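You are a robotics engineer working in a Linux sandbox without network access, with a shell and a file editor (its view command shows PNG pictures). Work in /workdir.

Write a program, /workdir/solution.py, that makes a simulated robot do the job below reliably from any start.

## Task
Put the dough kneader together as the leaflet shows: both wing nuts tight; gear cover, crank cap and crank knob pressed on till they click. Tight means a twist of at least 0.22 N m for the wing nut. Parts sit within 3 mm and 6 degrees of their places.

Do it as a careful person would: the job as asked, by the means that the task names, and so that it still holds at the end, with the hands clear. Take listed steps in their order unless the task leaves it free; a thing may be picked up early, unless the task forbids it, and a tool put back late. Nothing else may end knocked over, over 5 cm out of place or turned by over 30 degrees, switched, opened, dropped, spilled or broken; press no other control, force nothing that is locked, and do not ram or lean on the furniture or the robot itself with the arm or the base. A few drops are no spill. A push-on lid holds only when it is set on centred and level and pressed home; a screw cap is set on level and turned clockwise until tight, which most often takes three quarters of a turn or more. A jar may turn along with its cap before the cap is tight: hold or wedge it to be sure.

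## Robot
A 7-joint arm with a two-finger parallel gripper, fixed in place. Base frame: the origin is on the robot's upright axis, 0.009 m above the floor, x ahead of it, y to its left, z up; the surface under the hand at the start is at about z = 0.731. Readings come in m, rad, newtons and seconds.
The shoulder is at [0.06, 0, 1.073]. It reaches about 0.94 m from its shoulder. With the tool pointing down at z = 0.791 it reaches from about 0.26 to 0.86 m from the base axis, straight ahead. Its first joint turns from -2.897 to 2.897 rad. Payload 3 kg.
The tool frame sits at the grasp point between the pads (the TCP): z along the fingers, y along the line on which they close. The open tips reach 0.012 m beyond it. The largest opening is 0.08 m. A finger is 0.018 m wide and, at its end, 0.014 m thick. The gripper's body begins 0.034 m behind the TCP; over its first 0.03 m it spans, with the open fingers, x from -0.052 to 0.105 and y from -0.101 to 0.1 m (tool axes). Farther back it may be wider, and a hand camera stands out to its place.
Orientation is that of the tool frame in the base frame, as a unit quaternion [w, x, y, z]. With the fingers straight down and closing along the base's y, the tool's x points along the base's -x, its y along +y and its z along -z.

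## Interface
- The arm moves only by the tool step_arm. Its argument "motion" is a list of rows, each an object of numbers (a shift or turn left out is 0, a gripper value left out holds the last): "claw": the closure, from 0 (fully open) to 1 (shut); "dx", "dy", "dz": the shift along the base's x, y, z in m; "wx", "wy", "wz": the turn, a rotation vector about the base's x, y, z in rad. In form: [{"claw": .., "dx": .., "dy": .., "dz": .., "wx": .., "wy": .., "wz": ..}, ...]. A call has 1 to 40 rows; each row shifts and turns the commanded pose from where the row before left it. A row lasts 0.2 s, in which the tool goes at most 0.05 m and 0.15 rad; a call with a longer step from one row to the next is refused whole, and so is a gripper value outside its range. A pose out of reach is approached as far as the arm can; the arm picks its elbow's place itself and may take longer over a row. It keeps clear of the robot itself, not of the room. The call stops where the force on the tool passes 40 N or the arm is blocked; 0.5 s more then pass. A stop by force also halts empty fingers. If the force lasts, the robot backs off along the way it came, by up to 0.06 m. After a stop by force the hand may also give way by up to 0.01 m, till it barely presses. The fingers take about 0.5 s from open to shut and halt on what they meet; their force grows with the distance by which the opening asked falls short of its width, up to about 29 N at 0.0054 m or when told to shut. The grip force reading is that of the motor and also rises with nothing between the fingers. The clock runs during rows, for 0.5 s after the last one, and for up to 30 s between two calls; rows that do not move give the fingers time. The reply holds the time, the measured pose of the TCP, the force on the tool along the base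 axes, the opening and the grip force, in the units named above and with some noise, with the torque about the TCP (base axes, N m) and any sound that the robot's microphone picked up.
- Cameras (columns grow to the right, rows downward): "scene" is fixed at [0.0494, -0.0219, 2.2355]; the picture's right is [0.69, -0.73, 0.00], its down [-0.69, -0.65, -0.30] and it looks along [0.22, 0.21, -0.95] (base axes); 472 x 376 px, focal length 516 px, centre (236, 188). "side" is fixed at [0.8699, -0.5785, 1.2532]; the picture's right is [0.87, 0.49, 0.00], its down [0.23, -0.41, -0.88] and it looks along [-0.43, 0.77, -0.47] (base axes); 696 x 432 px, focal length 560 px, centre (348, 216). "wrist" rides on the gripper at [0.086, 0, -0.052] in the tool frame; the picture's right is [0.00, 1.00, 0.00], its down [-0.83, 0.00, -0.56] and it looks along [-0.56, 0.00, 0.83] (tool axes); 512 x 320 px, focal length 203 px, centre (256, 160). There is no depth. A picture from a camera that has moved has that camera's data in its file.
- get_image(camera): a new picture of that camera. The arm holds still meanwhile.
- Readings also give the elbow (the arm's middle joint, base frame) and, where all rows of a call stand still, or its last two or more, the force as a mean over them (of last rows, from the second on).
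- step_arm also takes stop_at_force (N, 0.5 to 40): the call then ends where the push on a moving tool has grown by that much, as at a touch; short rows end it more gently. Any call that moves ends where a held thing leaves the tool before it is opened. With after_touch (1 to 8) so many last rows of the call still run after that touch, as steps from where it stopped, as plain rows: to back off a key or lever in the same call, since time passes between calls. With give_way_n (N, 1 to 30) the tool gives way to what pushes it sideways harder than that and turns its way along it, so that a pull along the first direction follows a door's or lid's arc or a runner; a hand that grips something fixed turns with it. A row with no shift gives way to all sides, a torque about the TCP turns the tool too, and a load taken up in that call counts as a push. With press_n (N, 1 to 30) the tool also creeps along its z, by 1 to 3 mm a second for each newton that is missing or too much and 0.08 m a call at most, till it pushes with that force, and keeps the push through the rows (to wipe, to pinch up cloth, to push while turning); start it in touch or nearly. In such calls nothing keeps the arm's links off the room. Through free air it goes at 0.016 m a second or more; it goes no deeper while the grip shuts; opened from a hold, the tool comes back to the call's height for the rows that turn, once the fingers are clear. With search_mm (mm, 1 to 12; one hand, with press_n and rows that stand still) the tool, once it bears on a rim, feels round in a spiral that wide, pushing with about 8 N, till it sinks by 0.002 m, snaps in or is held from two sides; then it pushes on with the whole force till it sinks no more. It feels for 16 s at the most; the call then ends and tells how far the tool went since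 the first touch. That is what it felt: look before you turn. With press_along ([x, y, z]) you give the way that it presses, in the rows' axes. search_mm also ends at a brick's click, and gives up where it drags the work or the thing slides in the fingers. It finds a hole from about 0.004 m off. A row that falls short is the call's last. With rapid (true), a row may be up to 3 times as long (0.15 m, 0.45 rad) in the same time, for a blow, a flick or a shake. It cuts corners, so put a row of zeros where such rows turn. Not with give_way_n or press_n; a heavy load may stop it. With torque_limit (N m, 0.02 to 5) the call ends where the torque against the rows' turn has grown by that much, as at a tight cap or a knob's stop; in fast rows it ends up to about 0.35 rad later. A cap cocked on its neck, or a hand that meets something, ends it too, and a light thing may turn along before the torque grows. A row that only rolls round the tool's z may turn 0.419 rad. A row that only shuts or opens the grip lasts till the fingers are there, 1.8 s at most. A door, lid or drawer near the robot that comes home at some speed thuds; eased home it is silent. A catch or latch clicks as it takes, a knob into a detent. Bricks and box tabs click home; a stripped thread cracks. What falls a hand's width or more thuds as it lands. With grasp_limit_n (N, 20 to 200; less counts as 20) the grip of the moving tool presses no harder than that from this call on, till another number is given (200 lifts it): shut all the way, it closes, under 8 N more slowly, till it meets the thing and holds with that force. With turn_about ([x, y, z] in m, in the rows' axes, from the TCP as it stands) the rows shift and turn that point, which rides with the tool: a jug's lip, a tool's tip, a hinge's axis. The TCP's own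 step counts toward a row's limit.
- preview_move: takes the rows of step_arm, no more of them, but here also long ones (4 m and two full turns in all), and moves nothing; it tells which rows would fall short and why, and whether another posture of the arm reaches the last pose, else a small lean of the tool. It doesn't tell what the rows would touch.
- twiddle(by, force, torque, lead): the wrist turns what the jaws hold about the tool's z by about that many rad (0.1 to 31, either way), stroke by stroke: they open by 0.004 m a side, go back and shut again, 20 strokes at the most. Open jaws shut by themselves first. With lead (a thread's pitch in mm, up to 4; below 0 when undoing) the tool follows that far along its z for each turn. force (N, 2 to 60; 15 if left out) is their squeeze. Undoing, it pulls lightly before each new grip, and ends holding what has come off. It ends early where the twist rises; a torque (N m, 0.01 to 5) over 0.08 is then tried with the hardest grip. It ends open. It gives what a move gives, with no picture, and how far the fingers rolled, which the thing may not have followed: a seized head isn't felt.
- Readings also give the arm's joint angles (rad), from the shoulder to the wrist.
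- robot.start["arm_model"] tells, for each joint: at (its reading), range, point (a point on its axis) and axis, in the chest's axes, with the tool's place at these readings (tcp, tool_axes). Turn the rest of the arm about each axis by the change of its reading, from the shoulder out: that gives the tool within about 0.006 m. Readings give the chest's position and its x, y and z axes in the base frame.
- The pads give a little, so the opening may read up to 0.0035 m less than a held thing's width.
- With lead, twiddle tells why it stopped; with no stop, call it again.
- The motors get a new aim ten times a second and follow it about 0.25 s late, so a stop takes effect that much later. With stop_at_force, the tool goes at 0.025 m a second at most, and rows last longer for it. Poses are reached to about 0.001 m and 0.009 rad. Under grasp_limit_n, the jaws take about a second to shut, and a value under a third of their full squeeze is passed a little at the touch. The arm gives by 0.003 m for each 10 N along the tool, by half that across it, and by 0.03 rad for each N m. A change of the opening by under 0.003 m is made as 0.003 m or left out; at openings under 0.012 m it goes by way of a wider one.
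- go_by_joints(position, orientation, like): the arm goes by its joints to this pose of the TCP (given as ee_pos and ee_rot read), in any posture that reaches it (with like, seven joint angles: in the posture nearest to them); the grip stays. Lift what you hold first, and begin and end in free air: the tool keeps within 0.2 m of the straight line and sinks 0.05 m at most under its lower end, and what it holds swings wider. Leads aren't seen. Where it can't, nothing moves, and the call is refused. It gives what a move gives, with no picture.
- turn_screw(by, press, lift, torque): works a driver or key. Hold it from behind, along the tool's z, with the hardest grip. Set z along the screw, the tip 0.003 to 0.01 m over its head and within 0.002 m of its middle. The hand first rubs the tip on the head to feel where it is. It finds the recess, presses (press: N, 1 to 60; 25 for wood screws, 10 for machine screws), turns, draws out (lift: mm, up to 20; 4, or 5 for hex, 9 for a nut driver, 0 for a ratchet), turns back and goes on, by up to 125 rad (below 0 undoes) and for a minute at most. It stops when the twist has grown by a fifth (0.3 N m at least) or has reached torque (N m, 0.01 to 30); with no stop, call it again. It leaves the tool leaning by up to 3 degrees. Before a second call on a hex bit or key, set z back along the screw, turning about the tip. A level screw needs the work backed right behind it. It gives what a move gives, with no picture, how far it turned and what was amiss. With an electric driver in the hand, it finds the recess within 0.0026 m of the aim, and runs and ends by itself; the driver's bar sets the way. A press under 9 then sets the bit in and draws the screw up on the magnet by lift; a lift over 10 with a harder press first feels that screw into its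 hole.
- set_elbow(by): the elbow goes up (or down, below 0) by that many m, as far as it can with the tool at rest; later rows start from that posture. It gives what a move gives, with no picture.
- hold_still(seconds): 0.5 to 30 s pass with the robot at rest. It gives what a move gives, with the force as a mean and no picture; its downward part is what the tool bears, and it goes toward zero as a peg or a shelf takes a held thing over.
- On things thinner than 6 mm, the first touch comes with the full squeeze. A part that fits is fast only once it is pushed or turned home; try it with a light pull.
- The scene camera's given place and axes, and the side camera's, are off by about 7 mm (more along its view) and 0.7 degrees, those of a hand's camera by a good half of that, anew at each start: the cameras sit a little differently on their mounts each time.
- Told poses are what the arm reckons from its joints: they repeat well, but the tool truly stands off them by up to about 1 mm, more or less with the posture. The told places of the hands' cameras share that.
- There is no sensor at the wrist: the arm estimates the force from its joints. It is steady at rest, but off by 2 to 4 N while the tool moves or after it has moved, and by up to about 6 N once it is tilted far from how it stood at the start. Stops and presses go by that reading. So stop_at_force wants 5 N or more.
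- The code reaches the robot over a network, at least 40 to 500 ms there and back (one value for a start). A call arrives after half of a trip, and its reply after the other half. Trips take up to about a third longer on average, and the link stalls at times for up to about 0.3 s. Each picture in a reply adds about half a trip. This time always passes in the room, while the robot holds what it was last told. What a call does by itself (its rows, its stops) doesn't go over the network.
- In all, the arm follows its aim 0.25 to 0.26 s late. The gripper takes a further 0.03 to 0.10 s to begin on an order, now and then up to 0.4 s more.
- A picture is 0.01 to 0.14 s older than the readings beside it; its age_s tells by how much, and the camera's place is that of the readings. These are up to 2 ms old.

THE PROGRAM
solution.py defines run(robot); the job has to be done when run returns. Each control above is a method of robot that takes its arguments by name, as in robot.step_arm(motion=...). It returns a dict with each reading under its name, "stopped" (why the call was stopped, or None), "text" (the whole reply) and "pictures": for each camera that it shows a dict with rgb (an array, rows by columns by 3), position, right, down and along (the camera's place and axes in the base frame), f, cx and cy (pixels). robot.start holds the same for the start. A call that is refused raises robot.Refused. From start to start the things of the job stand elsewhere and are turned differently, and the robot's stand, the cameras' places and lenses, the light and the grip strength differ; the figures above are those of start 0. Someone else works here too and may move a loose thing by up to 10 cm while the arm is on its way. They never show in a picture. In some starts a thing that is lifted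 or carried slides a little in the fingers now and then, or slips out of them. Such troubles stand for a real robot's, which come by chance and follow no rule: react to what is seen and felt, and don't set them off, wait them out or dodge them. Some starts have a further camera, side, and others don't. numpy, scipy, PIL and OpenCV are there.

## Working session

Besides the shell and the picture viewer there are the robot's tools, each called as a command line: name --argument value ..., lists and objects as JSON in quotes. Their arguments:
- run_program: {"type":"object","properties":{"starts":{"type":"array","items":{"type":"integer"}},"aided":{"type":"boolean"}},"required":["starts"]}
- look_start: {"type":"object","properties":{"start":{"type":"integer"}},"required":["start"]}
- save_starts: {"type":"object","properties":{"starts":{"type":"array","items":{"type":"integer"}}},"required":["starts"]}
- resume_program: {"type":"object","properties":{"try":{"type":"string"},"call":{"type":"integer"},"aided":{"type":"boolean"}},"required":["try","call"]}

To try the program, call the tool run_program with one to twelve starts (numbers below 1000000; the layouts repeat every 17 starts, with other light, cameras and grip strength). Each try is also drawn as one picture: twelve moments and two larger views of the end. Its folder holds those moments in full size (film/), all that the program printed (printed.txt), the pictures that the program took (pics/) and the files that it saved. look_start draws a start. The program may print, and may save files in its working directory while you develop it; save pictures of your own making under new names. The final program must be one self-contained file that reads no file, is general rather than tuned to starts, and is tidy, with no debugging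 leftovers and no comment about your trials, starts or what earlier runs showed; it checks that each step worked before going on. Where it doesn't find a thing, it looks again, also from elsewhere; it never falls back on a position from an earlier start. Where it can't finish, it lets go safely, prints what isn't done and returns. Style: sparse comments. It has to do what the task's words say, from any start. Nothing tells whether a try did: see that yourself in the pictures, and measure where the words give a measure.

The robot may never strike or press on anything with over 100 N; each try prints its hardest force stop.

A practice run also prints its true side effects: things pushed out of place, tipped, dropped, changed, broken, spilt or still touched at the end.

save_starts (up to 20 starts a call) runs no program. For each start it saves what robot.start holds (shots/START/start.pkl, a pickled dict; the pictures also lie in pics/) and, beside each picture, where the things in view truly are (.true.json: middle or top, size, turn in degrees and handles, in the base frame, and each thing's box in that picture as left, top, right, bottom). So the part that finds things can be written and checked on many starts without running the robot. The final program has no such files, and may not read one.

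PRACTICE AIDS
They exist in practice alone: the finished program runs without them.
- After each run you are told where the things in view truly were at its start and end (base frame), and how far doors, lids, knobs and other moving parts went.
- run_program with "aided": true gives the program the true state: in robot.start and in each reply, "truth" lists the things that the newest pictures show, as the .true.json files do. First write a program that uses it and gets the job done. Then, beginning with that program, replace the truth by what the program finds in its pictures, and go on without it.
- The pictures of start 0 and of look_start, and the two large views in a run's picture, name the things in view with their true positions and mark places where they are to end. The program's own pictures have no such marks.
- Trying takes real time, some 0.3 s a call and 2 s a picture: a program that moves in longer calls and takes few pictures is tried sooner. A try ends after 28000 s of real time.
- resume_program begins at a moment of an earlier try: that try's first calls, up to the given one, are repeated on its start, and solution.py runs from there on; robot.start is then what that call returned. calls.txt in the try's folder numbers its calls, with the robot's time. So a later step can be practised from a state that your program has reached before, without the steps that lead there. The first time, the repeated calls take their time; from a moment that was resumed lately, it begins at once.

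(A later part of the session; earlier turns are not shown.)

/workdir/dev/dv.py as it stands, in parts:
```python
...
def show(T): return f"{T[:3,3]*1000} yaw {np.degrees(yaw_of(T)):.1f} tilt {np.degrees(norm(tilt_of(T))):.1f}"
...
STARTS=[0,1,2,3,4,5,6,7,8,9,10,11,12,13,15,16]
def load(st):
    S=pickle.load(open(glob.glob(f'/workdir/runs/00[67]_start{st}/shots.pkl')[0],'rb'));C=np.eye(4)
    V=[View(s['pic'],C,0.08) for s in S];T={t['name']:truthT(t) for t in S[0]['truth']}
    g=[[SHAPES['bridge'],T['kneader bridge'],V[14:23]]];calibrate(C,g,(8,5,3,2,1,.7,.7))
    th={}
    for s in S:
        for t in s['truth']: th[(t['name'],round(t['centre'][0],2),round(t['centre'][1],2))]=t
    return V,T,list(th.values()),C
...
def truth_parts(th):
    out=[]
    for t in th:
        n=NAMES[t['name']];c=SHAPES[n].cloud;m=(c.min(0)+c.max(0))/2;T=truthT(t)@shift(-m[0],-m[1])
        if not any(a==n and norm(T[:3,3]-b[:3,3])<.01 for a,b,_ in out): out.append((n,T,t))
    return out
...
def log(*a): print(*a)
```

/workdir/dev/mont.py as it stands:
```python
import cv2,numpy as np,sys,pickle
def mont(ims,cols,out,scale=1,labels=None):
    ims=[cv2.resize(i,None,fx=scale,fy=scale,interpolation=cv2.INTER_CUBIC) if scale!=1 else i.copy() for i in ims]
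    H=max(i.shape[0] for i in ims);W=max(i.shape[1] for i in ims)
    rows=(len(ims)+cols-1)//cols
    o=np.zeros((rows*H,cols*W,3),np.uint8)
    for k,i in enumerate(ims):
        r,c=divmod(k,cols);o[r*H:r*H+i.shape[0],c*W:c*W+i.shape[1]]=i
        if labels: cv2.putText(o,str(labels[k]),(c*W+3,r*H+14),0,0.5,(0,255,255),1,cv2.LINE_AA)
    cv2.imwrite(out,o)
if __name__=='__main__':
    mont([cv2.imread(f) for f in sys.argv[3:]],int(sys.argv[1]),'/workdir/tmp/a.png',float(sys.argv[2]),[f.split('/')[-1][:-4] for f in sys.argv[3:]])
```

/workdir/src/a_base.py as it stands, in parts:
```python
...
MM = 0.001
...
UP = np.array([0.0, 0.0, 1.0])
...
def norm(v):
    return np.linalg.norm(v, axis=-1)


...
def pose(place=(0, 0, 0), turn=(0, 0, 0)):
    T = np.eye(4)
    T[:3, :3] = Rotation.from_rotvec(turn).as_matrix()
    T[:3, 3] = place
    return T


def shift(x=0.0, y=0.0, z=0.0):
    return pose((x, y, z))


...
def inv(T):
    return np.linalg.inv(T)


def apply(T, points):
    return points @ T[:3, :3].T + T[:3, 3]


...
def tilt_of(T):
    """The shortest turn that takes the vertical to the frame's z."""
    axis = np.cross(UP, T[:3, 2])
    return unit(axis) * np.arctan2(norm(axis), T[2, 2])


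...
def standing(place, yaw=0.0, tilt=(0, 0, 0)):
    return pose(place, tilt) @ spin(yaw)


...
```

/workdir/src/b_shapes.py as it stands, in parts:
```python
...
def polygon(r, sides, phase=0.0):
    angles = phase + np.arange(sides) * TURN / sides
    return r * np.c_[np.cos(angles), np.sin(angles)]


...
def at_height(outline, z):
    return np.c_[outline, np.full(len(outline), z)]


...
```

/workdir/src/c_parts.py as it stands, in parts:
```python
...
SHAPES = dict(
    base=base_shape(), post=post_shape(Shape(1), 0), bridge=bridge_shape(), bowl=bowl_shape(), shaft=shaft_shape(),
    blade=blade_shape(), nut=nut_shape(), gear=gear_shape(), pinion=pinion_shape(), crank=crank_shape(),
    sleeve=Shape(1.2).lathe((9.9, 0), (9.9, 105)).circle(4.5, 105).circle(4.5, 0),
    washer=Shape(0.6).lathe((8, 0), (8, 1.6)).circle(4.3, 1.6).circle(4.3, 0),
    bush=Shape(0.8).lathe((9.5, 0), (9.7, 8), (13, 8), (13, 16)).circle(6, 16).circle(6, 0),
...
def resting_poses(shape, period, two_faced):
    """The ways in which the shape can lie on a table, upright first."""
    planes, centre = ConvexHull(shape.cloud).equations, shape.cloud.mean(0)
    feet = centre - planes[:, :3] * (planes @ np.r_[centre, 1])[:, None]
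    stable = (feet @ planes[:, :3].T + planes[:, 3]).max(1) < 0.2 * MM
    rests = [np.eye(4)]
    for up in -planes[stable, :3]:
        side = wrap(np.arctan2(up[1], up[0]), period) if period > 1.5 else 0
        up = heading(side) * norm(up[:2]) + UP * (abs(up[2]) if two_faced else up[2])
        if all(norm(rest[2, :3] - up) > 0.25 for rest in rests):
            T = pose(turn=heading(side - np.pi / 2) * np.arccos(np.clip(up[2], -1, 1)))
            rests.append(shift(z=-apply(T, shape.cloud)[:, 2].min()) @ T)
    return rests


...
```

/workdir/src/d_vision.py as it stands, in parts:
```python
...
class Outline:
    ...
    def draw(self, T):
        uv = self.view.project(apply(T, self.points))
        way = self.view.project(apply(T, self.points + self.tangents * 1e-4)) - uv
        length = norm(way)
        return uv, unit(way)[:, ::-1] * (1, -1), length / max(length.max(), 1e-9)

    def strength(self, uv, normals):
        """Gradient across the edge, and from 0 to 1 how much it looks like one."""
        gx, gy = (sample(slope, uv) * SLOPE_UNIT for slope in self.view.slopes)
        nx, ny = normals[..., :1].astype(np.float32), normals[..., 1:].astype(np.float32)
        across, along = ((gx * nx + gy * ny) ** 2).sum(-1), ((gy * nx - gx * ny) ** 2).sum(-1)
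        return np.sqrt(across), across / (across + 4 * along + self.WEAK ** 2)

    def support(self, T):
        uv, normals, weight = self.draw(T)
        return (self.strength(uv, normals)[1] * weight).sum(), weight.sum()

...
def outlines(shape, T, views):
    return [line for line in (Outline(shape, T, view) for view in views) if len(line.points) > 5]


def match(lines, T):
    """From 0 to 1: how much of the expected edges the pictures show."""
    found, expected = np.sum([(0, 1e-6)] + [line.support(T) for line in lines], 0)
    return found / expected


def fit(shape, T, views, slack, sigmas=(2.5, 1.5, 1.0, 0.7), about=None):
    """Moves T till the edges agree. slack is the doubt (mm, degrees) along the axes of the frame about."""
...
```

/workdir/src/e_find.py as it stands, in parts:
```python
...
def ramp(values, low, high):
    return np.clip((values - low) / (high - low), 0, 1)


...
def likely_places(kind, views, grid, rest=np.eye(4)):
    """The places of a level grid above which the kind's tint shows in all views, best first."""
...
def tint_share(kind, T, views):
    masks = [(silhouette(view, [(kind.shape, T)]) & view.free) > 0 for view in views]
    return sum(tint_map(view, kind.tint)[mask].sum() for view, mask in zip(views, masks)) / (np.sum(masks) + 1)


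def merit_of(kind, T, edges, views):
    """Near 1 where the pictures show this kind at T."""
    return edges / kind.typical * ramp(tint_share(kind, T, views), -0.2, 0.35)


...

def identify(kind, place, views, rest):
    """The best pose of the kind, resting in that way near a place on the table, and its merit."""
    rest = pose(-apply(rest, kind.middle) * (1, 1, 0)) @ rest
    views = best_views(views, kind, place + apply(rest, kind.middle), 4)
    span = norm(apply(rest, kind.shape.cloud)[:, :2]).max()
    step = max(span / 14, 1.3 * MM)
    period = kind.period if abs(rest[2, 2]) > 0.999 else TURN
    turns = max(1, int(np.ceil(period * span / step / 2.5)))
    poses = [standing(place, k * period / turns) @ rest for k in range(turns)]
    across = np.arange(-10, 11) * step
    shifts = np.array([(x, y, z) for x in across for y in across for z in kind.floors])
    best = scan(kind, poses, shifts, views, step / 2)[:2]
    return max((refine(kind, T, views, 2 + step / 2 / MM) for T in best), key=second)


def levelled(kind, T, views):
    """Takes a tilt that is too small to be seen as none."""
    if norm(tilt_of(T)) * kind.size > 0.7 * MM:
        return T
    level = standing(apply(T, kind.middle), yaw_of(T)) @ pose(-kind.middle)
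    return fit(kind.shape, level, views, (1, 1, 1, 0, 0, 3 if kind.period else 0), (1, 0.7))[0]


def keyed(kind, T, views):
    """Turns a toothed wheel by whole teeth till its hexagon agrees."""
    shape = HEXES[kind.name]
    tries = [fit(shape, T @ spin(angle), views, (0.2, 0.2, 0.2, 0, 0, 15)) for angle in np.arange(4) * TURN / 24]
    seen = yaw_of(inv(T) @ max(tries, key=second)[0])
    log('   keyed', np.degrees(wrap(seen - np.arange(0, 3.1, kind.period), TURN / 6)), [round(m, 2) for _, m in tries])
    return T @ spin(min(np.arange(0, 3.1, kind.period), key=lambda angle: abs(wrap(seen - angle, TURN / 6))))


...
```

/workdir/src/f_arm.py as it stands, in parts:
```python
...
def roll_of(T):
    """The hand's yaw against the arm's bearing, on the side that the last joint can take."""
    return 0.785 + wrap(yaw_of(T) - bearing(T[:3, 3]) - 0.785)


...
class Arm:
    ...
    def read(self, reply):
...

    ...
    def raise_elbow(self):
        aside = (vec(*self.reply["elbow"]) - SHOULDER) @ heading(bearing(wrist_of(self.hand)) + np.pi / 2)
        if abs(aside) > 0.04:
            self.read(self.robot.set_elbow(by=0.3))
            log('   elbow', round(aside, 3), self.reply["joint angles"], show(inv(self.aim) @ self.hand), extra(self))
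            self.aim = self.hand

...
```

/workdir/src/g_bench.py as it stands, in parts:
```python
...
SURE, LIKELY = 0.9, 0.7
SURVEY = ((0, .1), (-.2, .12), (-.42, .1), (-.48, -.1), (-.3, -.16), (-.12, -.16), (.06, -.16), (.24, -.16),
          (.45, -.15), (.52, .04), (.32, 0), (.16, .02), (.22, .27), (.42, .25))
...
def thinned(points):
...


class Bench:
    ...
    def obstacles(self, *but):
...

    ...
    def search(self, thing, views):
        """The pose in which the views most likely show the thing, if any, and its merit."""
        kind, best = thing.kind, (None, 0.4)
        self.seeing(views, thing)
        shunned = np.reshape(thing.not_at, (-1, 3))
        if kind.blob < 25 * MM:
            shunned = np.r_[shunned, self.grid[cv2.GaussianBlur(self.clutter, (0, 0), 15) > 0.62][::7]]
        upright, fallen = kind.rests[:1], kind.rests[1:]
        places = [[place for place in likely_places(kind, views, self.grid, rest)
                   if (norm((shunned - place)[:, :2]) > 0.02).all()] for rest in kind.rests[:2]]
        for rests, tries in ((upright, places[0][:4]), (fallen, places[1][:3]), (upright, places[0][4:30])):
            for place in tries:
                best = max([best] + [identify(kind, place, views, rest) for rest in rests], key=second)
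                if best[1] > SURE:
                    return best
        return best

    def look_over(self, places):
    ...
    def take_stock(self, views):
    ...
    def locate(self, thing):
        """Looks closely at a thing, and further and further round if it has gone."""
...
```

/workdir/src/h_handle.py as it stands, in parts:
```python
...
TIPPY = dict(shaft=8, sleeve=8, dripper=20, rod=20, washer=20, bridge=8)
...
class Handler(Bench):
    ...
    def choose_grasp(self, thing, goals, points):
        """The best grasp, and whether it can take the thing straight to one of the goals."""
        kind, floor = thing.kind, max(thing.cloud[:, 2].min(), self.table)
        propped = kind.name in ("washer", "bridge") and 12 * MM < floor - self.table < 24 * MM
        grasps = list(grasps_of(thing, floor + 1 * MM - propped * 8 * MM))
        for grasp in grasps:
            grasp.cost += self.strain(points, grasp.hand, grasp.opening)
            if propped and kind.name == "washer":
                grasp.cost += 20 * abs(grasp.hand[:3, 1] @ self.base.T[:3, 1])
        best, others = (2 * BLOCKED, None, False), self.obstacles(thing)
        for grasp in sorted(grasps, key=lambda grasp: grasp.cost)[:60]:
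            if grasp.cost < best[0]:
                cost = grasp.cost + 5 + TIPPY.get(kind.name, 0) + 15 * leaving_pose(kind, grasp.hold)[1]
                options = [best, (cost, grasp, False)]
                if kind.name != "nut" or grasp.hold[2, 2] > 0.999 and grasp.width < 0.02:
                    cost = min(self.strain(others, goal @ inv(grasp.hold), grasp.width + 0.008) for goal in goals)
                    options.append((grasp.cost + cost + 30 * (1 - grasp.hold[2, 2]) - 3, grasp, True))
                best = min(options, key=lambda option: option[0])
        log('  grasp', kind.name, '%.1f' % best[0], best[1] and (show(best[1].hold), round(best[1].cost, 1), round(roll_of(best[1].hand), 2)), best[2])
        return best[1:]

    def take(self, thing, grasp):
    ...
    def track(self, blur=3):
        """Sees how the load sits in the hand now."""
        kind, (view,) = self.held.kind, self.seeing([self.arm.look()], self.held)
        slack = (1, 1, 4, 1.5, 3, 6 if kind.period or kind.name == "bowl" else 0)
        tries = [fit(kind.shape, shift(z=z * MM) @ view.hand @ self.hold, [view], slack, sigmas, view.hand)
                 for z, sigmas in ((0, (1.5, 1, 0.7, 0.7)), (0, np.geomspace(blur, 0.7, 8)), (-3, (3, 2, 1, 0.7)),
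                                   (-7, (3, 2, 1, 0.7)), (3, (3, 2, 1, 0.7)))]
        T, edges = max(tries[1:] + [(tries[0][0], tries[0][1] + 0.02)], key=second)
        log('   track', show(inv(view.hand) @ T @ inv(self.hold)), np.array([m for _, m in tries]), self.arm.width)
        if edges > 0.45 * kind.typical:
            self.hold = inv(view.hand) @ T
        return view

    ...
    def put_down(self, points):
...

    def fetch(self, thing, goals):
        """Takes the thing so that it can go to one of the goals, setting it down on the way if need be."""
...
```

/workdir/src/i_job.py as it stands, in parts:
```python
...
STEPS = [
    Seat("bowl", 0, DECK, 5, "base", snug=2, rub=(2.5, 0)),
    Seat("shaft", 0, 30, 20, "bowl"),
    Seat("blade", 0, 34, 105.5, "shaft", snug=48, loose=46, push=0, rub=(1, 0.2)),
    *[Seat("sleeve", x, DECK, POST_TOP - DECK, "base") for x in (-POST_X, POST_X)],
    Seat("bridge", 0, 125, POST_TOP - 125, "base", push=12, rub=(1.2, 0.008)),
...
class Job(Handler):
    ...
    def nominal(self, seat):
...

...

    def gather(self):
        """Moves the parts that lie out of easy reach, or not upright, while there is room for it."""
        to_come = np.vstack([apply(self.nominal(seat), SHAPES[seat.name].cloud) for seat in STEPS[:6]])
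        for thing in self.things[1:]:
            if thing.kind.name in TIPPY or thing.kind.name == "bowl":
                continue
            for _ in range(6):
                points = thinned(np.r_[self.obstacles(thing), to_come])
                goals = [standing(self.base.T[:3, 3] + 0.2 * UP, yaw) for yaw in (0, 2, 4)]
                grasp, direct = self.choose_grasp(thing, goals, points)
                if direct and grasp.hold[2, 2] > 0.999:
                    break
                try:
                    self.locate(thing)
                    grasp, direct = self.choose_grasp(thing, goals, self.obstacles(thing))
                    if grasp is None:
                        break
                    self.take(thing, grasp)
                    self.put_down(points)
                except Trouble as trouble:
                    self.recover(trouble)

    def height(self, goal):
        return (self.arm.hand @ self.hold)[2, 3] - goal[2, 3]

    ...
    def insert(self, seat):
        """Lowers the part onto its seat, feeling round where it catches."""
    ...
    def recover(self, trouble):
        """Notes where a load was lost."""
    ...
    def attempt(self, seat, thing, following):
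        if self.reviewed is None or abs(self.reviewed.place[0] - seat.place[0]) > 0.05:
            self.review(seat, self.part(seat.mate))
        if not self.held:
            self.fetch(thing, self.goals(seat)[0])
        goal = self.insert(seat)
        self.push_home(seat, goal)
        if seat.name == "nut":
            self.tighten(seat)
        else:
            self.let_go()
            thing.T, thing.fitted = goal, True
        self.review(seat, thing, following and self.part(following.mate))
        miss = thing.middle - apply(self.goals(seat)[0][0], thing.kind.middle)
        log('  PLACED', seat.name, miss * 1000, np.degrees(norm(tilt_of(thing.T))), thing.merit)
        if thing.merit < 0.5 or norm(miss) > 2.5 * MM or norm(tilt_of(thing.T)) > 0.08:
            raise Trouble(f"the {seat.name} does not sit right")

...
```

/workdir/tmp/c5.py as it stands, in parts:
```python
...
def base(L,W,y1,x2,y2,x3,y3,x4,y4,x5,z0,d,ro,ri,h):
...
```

```bash
cd /workdir && cut -c1-170 runs/018*/log.txt | head -150
```

```text
base [508.94 171.57 732.97] yaw 122.3 tilt [-1.  -1.6] 0.7686891991608839
   elbow 0.053 [0.623, 0.513, -0.267, 1.642, 0.108, 1.436, -0.082] [-0.35  0.38 -0.16] yaw 0.1 tilt [-0.3 -0. ] out of reach, approached as far as the arm can: row 1
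   elbow 0.067 [-0.386, 0.689, -0.127, 1.335, 0.073, 1.555, -0.044] [ 0.04 -0.31  0.02] yaw -0.0 tilt [0.2 0. ] out of reach, approached as far as the arm can: row 1
bridge [383.87   9.99  19.81] yaw 92.5 tilt [-0.1  0.1] 1.03
bowl [-411.32   60.53    7.85] yaw 45.5 tilt [0.2 0.8] 1.03
cover [203.26 126.87   7.37] yaw 2.5 tilt [0.4 0.1] 0.99
sleeve [-213.04   44.34    7.57] yaw 50.9 tilt [0.  0.1] 1.10
sleeve [-215.93  109.13    7.59] yaw 61.0 tilt [-0.   0.2] 1.10
dripper [  19.33 -159.11   -0.02] yaw 56.6 tilt [-0.2  0.6] 1.11
gear [227.28 -73.05   8.23] yaw 65.6 tilt [-0.4  0.4] 1.17
blade [-344.85 -108.8     8.88] yaw 159.4 tilt [-0.3 -0.4] 1.00
crank [191.8   52.21   8.86] yaw 2.5 tilt [3.8 0.1] 0.91
knob [194.59  -8.47  10.77] yaw 46.5 tilt [ 0.7 -0.3] 0.93
bush [314.44  -2.68   7.92] yaw 49.7 tilt [ 2.9 -0.2] 1.01
cap [254.26  -5.69   8.7 ] yaw 56.5 tilt [1.  2.1] 1.02
nut [319.65 -54.3    7.9 ] yaw -139.5 tilt [-1.2 -1.3] 0.96
nut [ 298.73 -110.69    7.69] yaw 152.9 tilt [-0.1  1.1] 0.95
rod [-265.96 -130.02    8.91] yaw 58.7 tilt [ 2.8 -3.1] 0.89
shaft [-210.41  -21.24    8.27] yaw 118.7 tilt [-0.3  0.2] 0.96
pinion [-335.61  255.13   13.97] yaw -164.4 tilt [-36.3  95.3] 0.92
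washer [ 259.76 -125.63   16.29] yaw 58.4 tilt [ 2.2 -4.5] 0.99
washer [156.57 160.07  -5.2 ] yaw -177.8 tilt [-4.  89.3] 1.00
  closeup base [ 0.37 -0.19 -0.65] yaw -0.1 tilt [-0.2  0.3] 1.10
  closeup rod [-3.1   0.9  -1.36] yaw -6.5 tilt [0.6 2.8] 0.95
== state survey call 51 pic 24 t 106.5 cpu 34 MB 194 23:40:16
  grasp cover -2.3 ('[ 10.  -0. -28.] yaw -180.0 tilt [ 0. -0.]', np.float64(0.6), np.float64(2.07)) True
  grasp gear -2.9 ('[  0.    0.  -21.5] yaw -60.0 tilt [ 0. -0.]', np.float64(0.1), np.float64(1.27)) True
  grasp blade -1.6 ('[  0.  -0. -49.] yaw 45.0 tilt [ 0. -0.]', np.float64(1.4), np.float64(-0.21)) True
  grasp crank 1.9 ('[ 36.     0.04 -14.11] yaw -180.0 tilt [-0. -0.]', np.float64(4.8), np.float64(2.14)) True
  grasp knob -0.3 ('[ -3.2    0.   -26.78] yaw -127.0 tilt [0. 8.]', np.float64(2.3), np.float64(1.99)) True
   elbow -0.127 [-0.543, 0.307, 0.532, 2.264, -0.267, 0.623, -2.714] [-0.44 -0.14 -0.39] yaw 0.1 tilt [-0.   0.1] out of reach, approached as far as the arm can: row 1
  closeup knob [ 0.02 -0.19 -2.09] yaw -6.5 tilt [0.2 0.5] 0.95
  grasp knob -1.9 ('[  0.   0. -27.] yaw -137.7 tilt [0. 0.]', np.float64(1.0), np.float64(2.06)) True
  closed 0.0248 [-0.8  0.3  0.9] [-0.36  0.32  0.33] yaw -0.0 tilt [-0.  -0.2]
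   track [-1.06  0.28 -0.83] yaw 0.0 tilt [-0.2  1. ] [0.78 0.78 0.78 0.44 0.78] 0.0248
  spot [ -8.78 208.17   0.65] yaw -0.4 tilt [0. 0.] 1.9462375951077457
  grasp knob -2.5 ('[ -0.   0. -27.] yaw -141.7 tilt [0. 0.]', np.float64(0.4), np.float64(0.99)) True
  grasp bush -2.2 ('[  0.   0. -21.] yaw -96.1 tilt [0. 0.]', np.float64(0.7), np.float64(1.67)) True
  grasp cap -2.7 ('[  0.   0. -14.] yaw 6.2 tilt [-0. -0.]', np.float64(0.2), np.float64(-0.07)) True
  grasp nut -1.9 ('[ -0.   0. -14.] yaw -180.0 tilt [-0. -0.]', np.float64(1.1), np.float64(-0.1)) True
  grasp nut -1.9 ('[  0.   0. -14.] yaw -0.0 tilt [-0.  0.]', np.float64(1.0), np.float64(1.91)) True
  grasp pinion 17.4 ('[22.93 -0.52 -6.59] yaw -6.0 tilt [ -1.6 -86.9]', np.float64(1.6), np.float64(1.64)) False
  closeup pinion [ 0.63  0.44 -3.04] yaw 2.3 tilt [ 2.4 -4. ] 0.18
  rescan pinion [-346.91  287.78   19.22] yaw -176.3 tilt [-20.4  90.2] 0.76
   keyed [  2.48  26.48  -9.52  14.48 -21.52] [np.float64(0.4), np.float64(0.4), np.float64(0.41), np.float64(0.4)]
  closeup pinion [ 7.92 -3.91 -0.83] yaw 5.3 tilt [ 0.3 -5.2] 0.36
  rescan pinion [-352.24  317.08   13.47] yaw -173.8 tilt [-27.5  96.1] 0.75
   keyed [  4.26  28.26  -7.74  16.26 -19.74] [np.float64(0.37), np.float64(0.37), np.float64(0.36), np.float64(0.36)]
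  closeup pinion [-1.54 -0.93  2.34] yaw -8.4 tilt [ 9.6 -2.8] 0.87
  rescan pinion [-326.22  329.52    8.19] yaw 20.7 tilt [ 32.9 -85.4] 0.88
   keyed [  5.19  29.19  -6.81  17.19 -18.81] [np.float64(0.43), np.float64(0.43), np.float64(0.44), np.float64(0.44)]
  closeup pinion [-12.72   7.91  -0.98] yaw -2.7 tilt [ 4.9 -0.6] 0.87
  rescan pinion [-327.88  337.46   -4.43] yaw 22.9 tilt [ 40.3 -82.8] 0.87
   keyed [ -7.63  16.37 -19.63   4.37  28.37] [np.float64(0.45), np.float64(0.45), np.float64(0.44), np.float64(0.45)]
  grasp pinion 60.0 None False
== state gather call 91 pic 40 t 205.3 cpu 49 MB 194 23:41:30
STEP 0 bowl
  review base [ 0.11  0.18 -0.17] yaw 0.0 tilt [-0.  0.] 0.84
   elbow -0.194 [0.675, 0.515, 0.442, 1.913, -0.304, 0.778, -2.709] [-0.18  0.32  0.12] yaw 0.3 tilt [-0.1 -0. ] out of reach, approached as far as the arm can: row 1
  closeup bowl [ 0.41 -0.51 -0.92] yaw -3.6 tilt [-1.  -1.3] 0.99
  grasp bowl -2.2 ('[ -0.   -65.14 -97.37] yaw -136.0 tilt [9.7 0. ]', np.float64(0.1), np.float64(0.89)) True
  closed 0.0027 [ 0.8 -0.3  2.6] [ 0.16 -0.23  0.77] yaw 0.1 tilt [ 0.  -0.1]
   track [0.05 0.75 0.06] yaw 1.9 tilt [-0.4 -0.8] [0.51 0.76 0.56 0.18 0.76] 0.003
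   track [-0.01  0.33  1.02] yaw -0.0 tilt [ 0.3 -0.1] [0.75 0.75 0.75 0.5  0.75] 0.003
   track [-0.    0.07  0.02] yaw -0.0 tilt [-0.   0.1] [0.76 0.76 0.76 0.52 0.77] 0.003
  settled [-0.04 -0.06  7.43] yaw -0.0 tilt [0.  0.1] [0. 0. 0.]
  lower 0 [ 0.05 -0.43  0.44] yaw -0.1 tilt [0.5 0.1] [-1.1  0.3 -0.2] stopped in row 7: the force on the tool 
   track [-0.    0.05  0.14] yaw -0.0 tilt [-0.1 -0.1] [0.77 0.78 0.78 0.53 0.77] 0.003
  press 8 [ 0.01 -0.12  0.69] yaw -0.1 tilt [ 0.6 -0. ] [-1.4  0.4  5.4] 
  review base [ 0.59  0.04 -0.59] yaw -0.1 tilt [-0.  0.] 0.76
  review bowl [-0.8   1.2  20.93] yaw -7.5 tilt [-0.  0.] 0.96
  PLACED bowl [0.63 1.3  0.93] 3.061963081198289e-10 0.9642440328762384
== state 0 call 127 pic 53 t 284.3 cpu 51 MB 194 23:42:30
STEP 1 shaft
  closeup shaft [-0.2  -1.3  -1.18] yaw 3.0 tilt [-0.2  0.1] 0.99
  grasp shaft -2.9 ('[   0.    0. -118.] yaw -30.0 tilt [0. 0.]', np.float64(0.1), np.float64(0.79)) True
  closed 0.01 [0.2 0.  0.7] [-0.22  0.4  -0.03] yaw -0.1 tilt [0.  0.2]
   track [-0.12  0.21  0.17] yaw -0.5 tilt [-0.2  0. ] [0.76 0.76 0.72 0.69 0.67] 0.01
   track [-0.24  0.02  0.19] yaw 0.1 tilt [ 0.  -0.2] [0.71 0.71 0.67 0.67 0.64] 0.01
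   track [-0.2  -0.08  0.13] yaw -0.2 tilt [ 0.  -0.1] [0.71 0.71 0.66 0.63 0.64] 0.01
  settled [-0.14 -0.04 23.08] yaw -0.0 tilt [ 0.1 -0.2] [0. 0. 0.]
  lower 0 [ 0.28 -0.25  1.09] yaw -0.0 tilt [-0.3  0.2] [ 0.1 -1.7  3.8] 
   track [-0.2  -0.02  0.1 ] yaw 0.1 tilt [-0.1  0.1] [0.73 0.73 0.69 0.68 0.67] 0.01
  press 8 [-0.09 -0.29  1.09] yaw -0.0 tilt [-0.1  0.2] [ 0.4 -0.6  7.2] 
  review base [-0.54 -0.22  0.46] yaw 0.1 tilt [-0.  0.] 0.73
  review shaft [-0.3   1.21 30.04] yaw 58.0 tilt [-0.  0.] 0.95
  PLACED shaft [ 0.26 -0.43  0.04] 3.929921008159582e-10 0.9523643022803383
== state 1 call 159 pic 63 t 348.9 cpu 52 MB 194 23:43:26
STEP 2 blade
  closeup blade [-0.28 -0.98 -1.42] yaw -0.0 tilt [ 0.  -0.4] 1.04
  grasp blade 6.8 ('[  0.   0. -49.] yaw 45.0 tilt [0. 0.]', np.float64(1.8), np.float64(-0.21)) False
  closed 0.0208 [-0.4  1.1  0.9] [ 0.34  0.04 -0.21] yaw 0.2 tilt [-0.  -0.3]
   track [ 0.07 -0.07  0.1 ] yaw -0.1 tilt [0.3 0.3] [0.73 0.73 0.73 0.68 0.73] 0.0208
  spot [-344.53    4.01    0.66] yaw 179.5 tilt [0. 0.] 6.422327085034103
  closeup blade [ 0.33 -0.41 -0.24] yaw -0.0 tilt [-0. -0.] 1.04
  grasp blade 5.1 ('[  0.   0. -49.] yaw 30.0 tilt [0. 0.]', np.float64(0.1), np.float64(0.52)) False
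  closed 0.021 [-1.   1.3  1.5] [-0.11 -0.05 -0.57] yaw 0.2 tilt [ 0.1 -0.1]
   track [-0.31 -0.08 -0.18] yaw 0.1 tilt [0.2 0.4] [0.72 0.72 0.72 0.71 0.72] 0.021
  spot [-344.53    4.01    0.66] yaw 179.5 tilt [0. 0.] 6.320297966405678
  closeup blade [ 0.3  -0.12 -0.07] yaw -0.3 tilt [ 0.3 -0.2] 1.02
  grasp blade 5.1 ('[  0.  -0. -49.] yaw 30.0 tilt [ 0. -0.]', np.float64(0.1), np.float64(0.52)) False
  closed 0.021 [-0.2 -0.1  1.5] [-0.22  0.24  0.38] yaw 0.2 tilt [-0.1  0.2]
   track [-0.1  -0.08  0.01] yaw -0.1 tilt [ 0.4 -0.1] [0.73 0.73 0.73 0.72 0.73] 0.021
  spot [-344.53    4.01    0.66] yaw 179.5 tilt [0. 0.] 6.320369514128803
   elbow -0.042 [0.679, 0.393, 0.347, 2.227, -0.248, 0.564, -2.728] [-0.29  0.08  0.28] yaw 0.0 tilt [ 0.1 -0.2] out of reach, approached as far as the arm can: row 1
  closeup blade [ 0.18 -0.04  0.07] yaw -0.1 tilt [-0.  -0.2] 1.03
  grasp blade 5.1 ('[ -0.   0. -49.] yaw 30.0 tilt [-0.  0.]', np.float64(0.1), np.float64(0.52)) False
  closed 0.021 [-1.1  1.5  0.2] [-0.26  0.32  0.  ] yaw -0.1 tilt [-0.   0.2]
   track [-0.05 -0.07  0.24] yaw 0.4 tilt [0.4 0.3] [0.72 0.72 0.72 0.68 0.72] 0.021
  spot [-344.53    4.01    0.66] yaw 179.5 tilt [0. 0.] 6.319088103696041
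   elbow -0.046 [0.646, 0.394, 0.38, 2.229, -0.267, 0.564, -2.714] [-0.19  0.13  0.27] yaw -0.1 tilt [-0.1 -0.2] out of reach, approached as far as the arm can: row 1
  closeup blade [ 0.3   0.12 -0.35] yaw -0.3 tilt [ 0.3 -0.3] 1.04
  grasp blade 5.1 ('[ -0.   0. -49.] yaw 30.0 tilt [-0. -0.]', np.float64(0.1), np.float64(0.52)) False
  closed 0.021 [-0.4  0.2  0.8] [-0.32 -0.13  0.03] yaw 0.0 tilt [-0.   0.3]
   track [-0.17 -0.07  0.32] yaw 0.1 tilt [0.2 0.3] [0.72 0.72 0.71 0.71 0.72] 0.021
  spot [-344.53    4.01    0.66] yaw 179.5 tilt [0. 0.] 6.3199012456073556
   elbow -0.042 [0.675, 0.387, 0.351, 2.236, -0.257, 0.55, -2.717] [ 0.17 -0.13  0.23] yaw -0.0 tilt [0.  0.2] out of reach, approached as far as the arm can: row 1
  closeup blade [ 0.15  0.38 -0.1 ] yaw -0.2 tilt [0.5 0.1] 1.03
  grasp blade 5.1 ('[  0.   0. -49.] yaw 30.0 tilt [0. 0.]', np.float64(0.1), np.float64(0.52)) False
  closed 0.021 [-0.6  0.6  1.1] [ 0.14  0.17 -0.09] yaw 0.1 tilt [ 0.1 -0.1]
   track [-0.25 -0.06  0.1 ] yaw 0.2 tilt [0.2 0.2] [0.73 0.73 0.73 0.73 0.73] 0.021
  spot [-344.53    4.01    0.66] yaw 179.5 tilt [0. 0.] 6.321354886799325
   elbow -0.045 [0.654, 0.393, 0.37, 2.234, -0.269, 0.555, -2.71] [-0.05 -0.    0.4 ] yaw -0.0 tilt [0.  0.1] out of reach, approached as far as the arm can: row 1
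  closeup blade [ 0.37  0.2  -0.06] yaw -0.3 tilt [0.2 0.1] 1.04
  grasp blade 5.1 ('[ -0.  -0. -49.] yaw 30.0 tilt [-0. -0.]', np.float64(0.1), np.float64(0.52)) False
  closed 0.021 [-1.4  0.4  0.3] [-0.   -0.2  -0.63] yaw 0.1 tilt [ 0.1 -0.1]
   track [-0.1  -0.04 -0.21] yaw 0.1 tilt [0.4 0.6] [0.73 0.73 0.73 0.72 0.73] 0.021
  spot [-344.53    4.01    0.66] yaw 179.5 tilt [0. 0.] 6.319286749328175
TROUBLE the blade can't be taken as it lies 
  review base [ 0.54  0.2  -0.39] yaw -0.0 tilt [-0.  0.] 0.77
  review shaft [-0.56  0.91 30.54] yaw 57.6 tilt [-0.  0.] 0.96
   elbow 0.105 [1.433, 0.396, -0.375, 2.229, 0.271, 0.557, 1.115] [0.49 0.62 0.19] yaw -0.1 tilt [-0.  -0.1] out of reach, approached as far as the arm can: row 1
  closeup blade [0.3  0.12 0.13] yaw -0.4 tilt [ 0.3 -0. ] 1.03
  grasp blade 5.1 ('[ -0.  -0. -49.] yaw 30.0 tilt [-0.  0.]', np.float64(0.1), np.float64(0.52)) False
  closed 0.021 [0.  1.2 0. ] [-0.1   0.46  0.04] yaw 0.1 tilt [-0.2  0.2]
   track [-0.09 -0.09 -0.22] yaw 0.1 tilt [ 0.6 -0. ] [0.72 0.72 0.73 0.72 0.73] 0.021
  spot [-345.07    3.52    1.04] yaw 179.6 tilt [0. 0.] 6.319490776432085
   elbow -0.047 [0.641, 0.396, 0.386, 2.234, -0.283, 0.553, -2.698] [ 0.31  0.14 -0.15] yaw -0.2 tilt [0.1 0.1] out of reach, approached as far as the arm can: row 1
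  closeup blade [-0.8  -2.25 -0.1 ] yaw 0.0 tilt [ 0.3 -0.1] 1.03
  grasp blade 5.1 ('[  0.   0. -49.] yaw 30.0 tilt [-0. -0.]', np.float64(0.1), np.float64(0.53)) False
  closed 0.021 [-0.6  1.1  1.3] [0.11 0.03 0.46] yaw 0.1 tilt [ 0.1 -0.4]
   track [-0.34 -0.09  0.34] yaw -0.1 tilt [0.2 0.3] [0.72 0.72 0.72 0.72 0.72] 0.021
  spot [-345.07    3.52    1.04] yaw 179.6 tilt [0. 0.] 6.320844632079099
   elbow -0.049 [0.616, 0.398, 0.407, 2.234, -0.288, 0.555, -2.704] [-0.16 -0.05  0.27] yaw 0.2 tilt [-0.1  0.1] out of reach, approached as far as the arm can: row 1
  closeup blade [ 0.19 -0.08 -0.1 ] yaw 0.0 tilt [0.2 0. ] 1.04
  grasp blade 5.1 ('[ -0.   0. -49.] yaw 30.0 tilt [ 0. -0.]', np.float64(0.1), np.float64(0.53)) False
  closed 0.021 [-0.4 -1.1  1.2] [-0.48  0.07  0.32] yaw -0.0 tilt [-0.1 -0.1]
   track [-0.22 -0.09  0.24] yaw 0.3 tilt [0.5 0.4] [0.72 0.72 0.72 0.71 0.72] 0.021
  spot [-345.07    3.52    1.04] yaw 179.6 tilt [0. 0.] 6.32016929897993
   elbow -0.053 [0.592, 0.405, 0.433, 2.227, -0.318, 0.569, -2.681] [-0.04 -0.03  0.12] yaw 0.1 tilt [ 0.1 -0.1] out of reach, approached as far as the arm can: row 1
```

```bash
cd /workdir && python3 - <<'E'
p='src/e_find.py';s=open(p).read()
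a=s.index('def merit_of(');b=s.index('def identify(')
s=s[:a]+'''def merit_of(kind, T, views):
    """Near 1 where the pictures show this kind at T."""
    lines = outlines(kind.shape, T, views)
    chance = np.median([match(lines, T, aside) for aside in polygon(24, 6)])
    return (match(lines, T) - 0.6 * chance) / kind.typical * ramp(tint_share(kind, T, views), -0.2, 0.35)


def refine(kind, T, views, blur):
    about = pose(apply(T, kind.middle))
    rough, tries = np.geomspace(blur, 1.5, 2 + int(blur / 2)), []
    for tilt, bonus in ((0, 0.02), (15, 0)):
        moved, _ = fit(kind.shape, T, views, (15, 15, 9, tilt, tilt, 15), rough, about)
        moved, edges = fit(kind.shape, moved, views, (4, 4, 3, tilt / 3, tilt / 3, 9), (1.5, 1, 0.7, 0.7), about)
        tries.append((moved, edges + bonus))
    T, _ = max(tries, key=second)
    return T, merit_of(kind, T, views)


'''+s[b:]
s=s.replace('''    """Takes a tilt that is too small to be seen as none."""
''','''    """The pose in close views; a tilt that is too small to be seen counts as none."""
    T, _ = fit(kind.shape, T, views, (2, 2, 2, 3, 3, 3 if kind.period else 0), (1.5, 1, 0.7, 0.7))
''')
open(p,'w').write(s)
p='src/d_vision.py';s=open(p).read()
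s=s.replace('''    def support(self, T):
        uv, normals, weight = self.draw(T)
        return (self.strength(uv, normals)[1]''','''    def support(self, T, aside):
        uv, normals, weight = self.draw(T)
        return (self.strength(uv + aside, normals)[1]''')
s=s.replace("def match(lines, T):","def match(lines, T, aside=0):").replace("line.support(T) for","line.support(T, aside) for")
open(p,'w').write(s)
p='src/c_parts.py';s=open(p).read()
s=s.replace('''    stable = (feet @ planes[:, :3].T + planes[:, 3]).max(1) < 0.2 * MM
''','''    stable = (feet @ planes[:, :3].T + planes[:, 3]).max(1) < 0.2 * MM
    heights = norm(feet - centre)
    stable &= heights < 2.2 * heights.min()
''')
open(p,'w').write(s)
p='src/g_bench.py';s=open(p).read()
a=s.index('        upright, fallen =');b=s.index('        return best\n\n    def look_over')
s=s[:a]+'''        for rests, tries in ((kind.rests[:1], 30), (kind.rests[1:], 5)):
            places = likely_places(kind, views, self.grid, rests[0]) if rests else []
            for place in [place for place in places if (norm((shunned - place)[:, :2]) > 0.02).all()][:tries]:
                best = max([best] + [identify(kind, place, views, rest) for rest in rests], key=second)
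                if best[1] > SURE:
                    return best
'''+s[b:]
open(p,'w').write(s)
p='src/i_job.py';s=open(p).read()
s=s.replace("self.fetch(thing, self.goals(seat)[0])","self.fetch(thing, [shift(z=seat.loose) @ goal for goal in self.goals(seat)[0]])")
a=s.index('    def gather(');b=s.index('    def height(')
s=s[:a]+'''    def handy(self, thing, points):
        goals = [standing(self.base.T[:3, 3] + 0.2 * UP, yaw) for yaw in (0, 2, 4)]
        grasp, direct = self.choose_grasp(thing, goals, points)
        return direct and grasp.hold[2, 2] > 0.98

    def gather(self):
        """Moves the parts that lie out of easy reach, or not upright, while there is room for it."""
        to_come = np.vstack([apply(self.nominal(seat), SHAPES[seat.name].cloud) for seat in STEPS[:6]])
        for thing in self.things:
            points = thinned(np.r_[self.obstacles(thing), to_come])
            for _ in range(6):
                if thing.kind.name in ("base", "bowl", *TIPPY) or self.handy(thing, points):
                    break
                try:
                    self.locate(thing)
                    grasp, _ = self.choose_grasp(thing, [], self.obstacles(thing))
                    if grasp is None or self.handy(thing, points):
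                        break
                    self.take(thing, grasp)
                    self.put_down(points)
                except Trouble as trouble:
                    self.recover(trouble)

'''+s[b:]
open(p,'w').write(s)
p='src/h_handle.py';s=open(p).read()
s=s.replace('''if kind.name != "nut" or grasp.hold[2, 2] > 0.999 and grasp.width < 0.02:''','''if goals and (kind.name != "nut" or grasp.hold[2, 2] > 0.999 and grasp.width < 0.02):''')
s=s.replace("best[1] and (show(best[1].hold), round(best[1].cost, 1), round(roll_of(best[1].hand), 2))","best[1] and '%s cost %.1f roll %.2f lean %.0f' % (show(best[1].hold), best[1].cost, roll_of(best[1].hand), np.degrees(norm(tilt_of(best[1].hand))))")
open(p,'w').write(s)
p='src/f_arm.py';s=open(p).read()
s='\n'.join(l for l in s.split('\n') if "log('   elbow'" not in l)
open(p,'w').write(s)
p='src/e_find.py';s=open(p).read()
s=s.replace("[round(m, 2) for _, m in tries]","np.array([m for _, m in tries])")
open(p,'w').write(s)
E
cat > tmp/f1.py <<'E'
import sys;sys.path.insert(0,'/workdir/dev')
import dv
from dv import *
class FakeRobot: start=dict(ee_pos=[.4,.2,1],ee_rot=[0,0,1,0],ft_force=[0,0,0],ft_torque=[0,0,0],grip_width=.08)
def one(st):
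    dv.log=lambda *a:None
    V,T,th,C=load(st);b=Job(FakeRobot);b.arm.seat=C;b.base.T=T['kneader base'];t0=time.process_time()
    b.stations=apply(b.base.T,at_height(SURVEY,0));b.take_stock(V[:14]);TP=truth_parts(th);out=[]
    for t in b.things[1:]:
        n=t.kind.name;tr=[Y for m,Y,_ in TP if m==n]
        if t.T is None: out.append(f'{n} NONE');continue
        d=min([norm((t.T[:3,3]-Y[:3,3])[:2]) for Y in tr]+[1]) if len(tr)>=(2 if n in('nut','washer','sleeve') else 1) else 0
        if d>.012 or t.merit<.8 or t.T[2,2]<.998: out.append(f'{n} {t.merit:.2f} d{d*1000:.0f} {(apply(inv(b.base.T),t.T[:3,3])*1000).astype(int)} tilt {np.degrees(np.arccos(t.T[2,2].clip(-1,1))):.0f}')
    pickle.dump(dict(things=[(t.T,t.merit) for t in b.things],d={k:v for k,v in vars(b).items() if k in('table','stations','grid','clutter')}),open(f'/workdir/tmp/found{st}.pkl','wb'))
    return f'{st} t{time.process_time()-t0:.0f}: '+'; '.join(out),[t.merit for t in b.things]
if __name__=='__main__':
    from multiprocessing import Pool
    R=Pool(2).map(one,STARTS,1)
    for r in R: print(r[0])
    M=np.array([r[1] for r in R])
    for t,m in zip(Job(FakeRobot).things,M.T): print(t.kind.name,np.percentile(m,[0,20,50,100]),end='; ')
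E
time python3 tmp/f1.py
```

```text
multiprocessing.pool.RemoteTraceback: 
"""
Traceback (most recent call last):
  File "/workdir/tmp/f1.py", line 7, in one
    V,T,th,C=load(st);b=Job(FakeRobot);b.arm.seat=C;b.base.T=T['kneader base'];t0=time.process_time()
             ~~~~^^^^
  File "/workdir/dev/dv.py", line 21, in load
    g=[[SHAPES['bridge'],T['kneader bridge'],V[14:23]]];calibrate(C,g,(8,5,3,2,1,.7,.7))
                                                        ~~~~~~~~~^^^^^^^^^^^^^^^^^^^^^^^
TypeError: calibrate() missing 1 required positional argument: 'views'
"""

The above exception was the direct cause of the following exception:

Traceback (most recent call last):
  File "/workdir/tmp/f1.py", line 18, in <module>
    R=Pool(2).map(one,STARTS,1)
TypeError: calibrate() missing 1 required positional argument: 'views'

real	0m1.368s
user	0m1.506s
sys	0m0.471s
```

```bash
cd /workdir && sed -i "s/    g=\[\[SHAPES\['bridge'\].*/    calibrate(C,SHAPES['bridge'],T['kneader bridge'],V[14:23])/" dev/dv.py && time python3 tmp/f1.py 2>&1 | tail -20
```

```text
Still running in the background as job /tmp/bash_jobs.1000/73a454d8c727 (pid 3745).
```

```bash
cd /workdir; J=/tmp/bash_jobs.1000/73a454d8c727; ls $J; cat $J/rc $J/stdout $J/stderr 2>/dev/null; ls -la tmp/found*.pkl; ps aux | grep f1.py | head; free -m
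```

```text
pid
stderr
stdout
waiter
-rw-r--r-- 1 agent agent 1883109 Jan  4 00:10 tmp/found0.pkl
-rw-r--r-- 1 agent agent 1883109 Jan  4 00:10 tmp/found1.pkl
-rw-r--r-- 1 agent agent 1883109 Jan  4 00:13 tmp/found2.pkl
-rw-r--r-- 1 agent agent 1883109 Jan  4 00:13 tmp/found3.pkl
-rw-r--r-- 1 agent agent 1883109 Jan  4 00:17 tmp/found4.pkl
-rw-r--r-- 1 agent agent 1883109 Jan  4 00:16 tmp/found5.pkl
-rw-r--r-- 1 agent agent 1883109 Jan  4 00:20 tmp/found6.pkl
-rw-r--r-- 1 agent agent 1883109 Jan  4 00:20 tmp/found7.pkl
agent     3775  0.0  0.0   4320  2672 ?        S    00:21   0:00 grep f1.py
               total        used        free      shared  buff/cache   available
Mem:            3984         643        3117          13         446        3341
Swap:              0           0           0
```

```bash
cd /workdir && kill -- -$(cat /tmp/bash_jobs.1000/73a454d8c727/pid); cat > tmp/f2.py <<'E'
import sys;sys.path.insert(0,'/workdir/dev');sys.path.insert(0,'/workdir/tmp')
from f1 import *
M=[]
for st in eval(sys.argv[1]):
    d=pickle.load(open(f'/workdir/tmp/found{st}.pkl','rb'));b=Job(FakeRobot)
    S=pickle.load(open(glob.glob(f'/workdir/runs/00[67]_start{st}/shots.pkl')[0],'rb'));TP=truth_parts([t for s in S for t in s['truth']]);out=[]
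    for t,(T,m) in zip(b.things,d['things']): t.T,t.merit=T,m
    for t in b.things[1:]:
        n=t.kind.name;tr=[Y for m,Y,_ in TP if m==n]
        if t.T is None: out.append(f'{n} NONE');continue
        e=min([norm((t.T[:3,3]-Y[:3,3])[:2]) for Y in tr]+[1]) if len(tr)>=(2 if n in('nut','washer','sleeve') else 1) else 0
        if e>.012 or t.T[2,2]<.998: out.append(f'{n} {t.merit:.2f} d{e*1000:.0f} {(apply(inv(b.base.T),t.T[:3,3])*1000).astype(int)} tilt {np.degrees(np.arccos(t.T[2,2].clip(-1,1))):.0f}')
    print(st,'; '.join(out));M.append([t.merit*t.kind.typical for t in b.things])
for t,m in zip(b.things,np.array(M).T): print(t.kind.name,np.sort(m))
E
python3 tmp/f2.py "range(8)"
```

```text
0 bridge 0.91 d1 [392 -30  28] tilt 180; blade 0.86 d3 [-423 -128    7] tilt 7; cap 0.93 d0 [262 -31  16] tilt 173; nut 0.87 d0 [ 311 -199    2] tilt 18; nut 0.76 d0 [455 -56  13] tilt 130
1 bridge 0.91 d1 [392 -19  28] tilt 180; blade 0.88 d3 [-433 -122    7] tilt 7; pinion 0.67 d416 [ -46 -218   -3] tilt 102
2 bridge 0.91 d1 [391   4  28] tilt 180; pinion 0.66 d565 [ -12 -218    1] tilt 102
3 bridge 0.91 d0 [392 -15  28] tilt 180; shaft 0.78 d399 [ 133 -212  -34] tilt 93
4 bridge 0.92 d3 [384  10  28] tilt 180; crank 0.78 d3 [192  51  20] tilt 175
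5 cap 0.91 d0 [260 -20  17] tilt 180
6 gear 0.49 d430 [ 101 -131   -4] tilt 11; blade 0.82 d2 [-443 -105    5] tilt 10; crank 0.78 d1 [ 103 -128   11] tilt 175; rod 0.85 d340 [-416  203   -3] tilt 2
7 bridge 0.92 d1 [390  -4  27] tilt 180; cap 0.95 d0 [260 -13  16] tilt 173
base [0. 0. 0. 0. 0. 0. 0. 0.]
bridge [0.81 0.81 0.82 0.82 0.82 0.82 0.83 0.83]
bowl [0.6  0.63 0.65 0.65 0.65 0.65 0.66 0.67]
cover [0.65 0.74 0.79 0.79 0.8  0.8  0.81 0.81]
sleeve [0.71 0.75 0.76 0.76 0.77 0.77 0.78 0.85]
sleeve [0.64 0.75 0.76 0.79 0.79 0.81 0.81 0.82]
dripper [0.74 0.76 0.77 0.81 0.81 0.81 0.81 0.82]
gear [0.25 0.32 0.35 0.4  0.4  0.44 0.45 0.47]
blade [0.6  0.61 0.63 0.64 0.65 0.66 0.66 0.67]
crank [0.6  0.63 0.64 0.64 0.64 0.67 0.68 0.69]
knob [0.68 0.69 0.69 0.69 0.7  0.72 0.75 0.77]
bush [0.71 0.74 0.75 0.75 0.76 0.77 0.77 0.78]
cap [0.73 0.74 0.75 0.75 0.75 0.76 0.78 0.79]
nut [0.51 0.54 0.56 0.56 0.58 0.59 0.59 0.59]
nut [0.48 0.49 0.51 0.52 0.54 0.56 0.58 0.6 ]
rod [0.47 0.54 0.55 0.56 0.58 0.59 0.59 0.63]
shaft [0.59 0.6  0.61 0.61 0.63 0.64 0.64 0.65]
pinion [0.29 0.33 0.33 0.34 0.34 0.35 0.35 0.37]
washer [0.69 0.7  0.73 0.75 0.75 0.75 0.77 0.78]
washer [0.6  0.68 0.69 0.7  0.72 0.73 0.73 0.73]
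```

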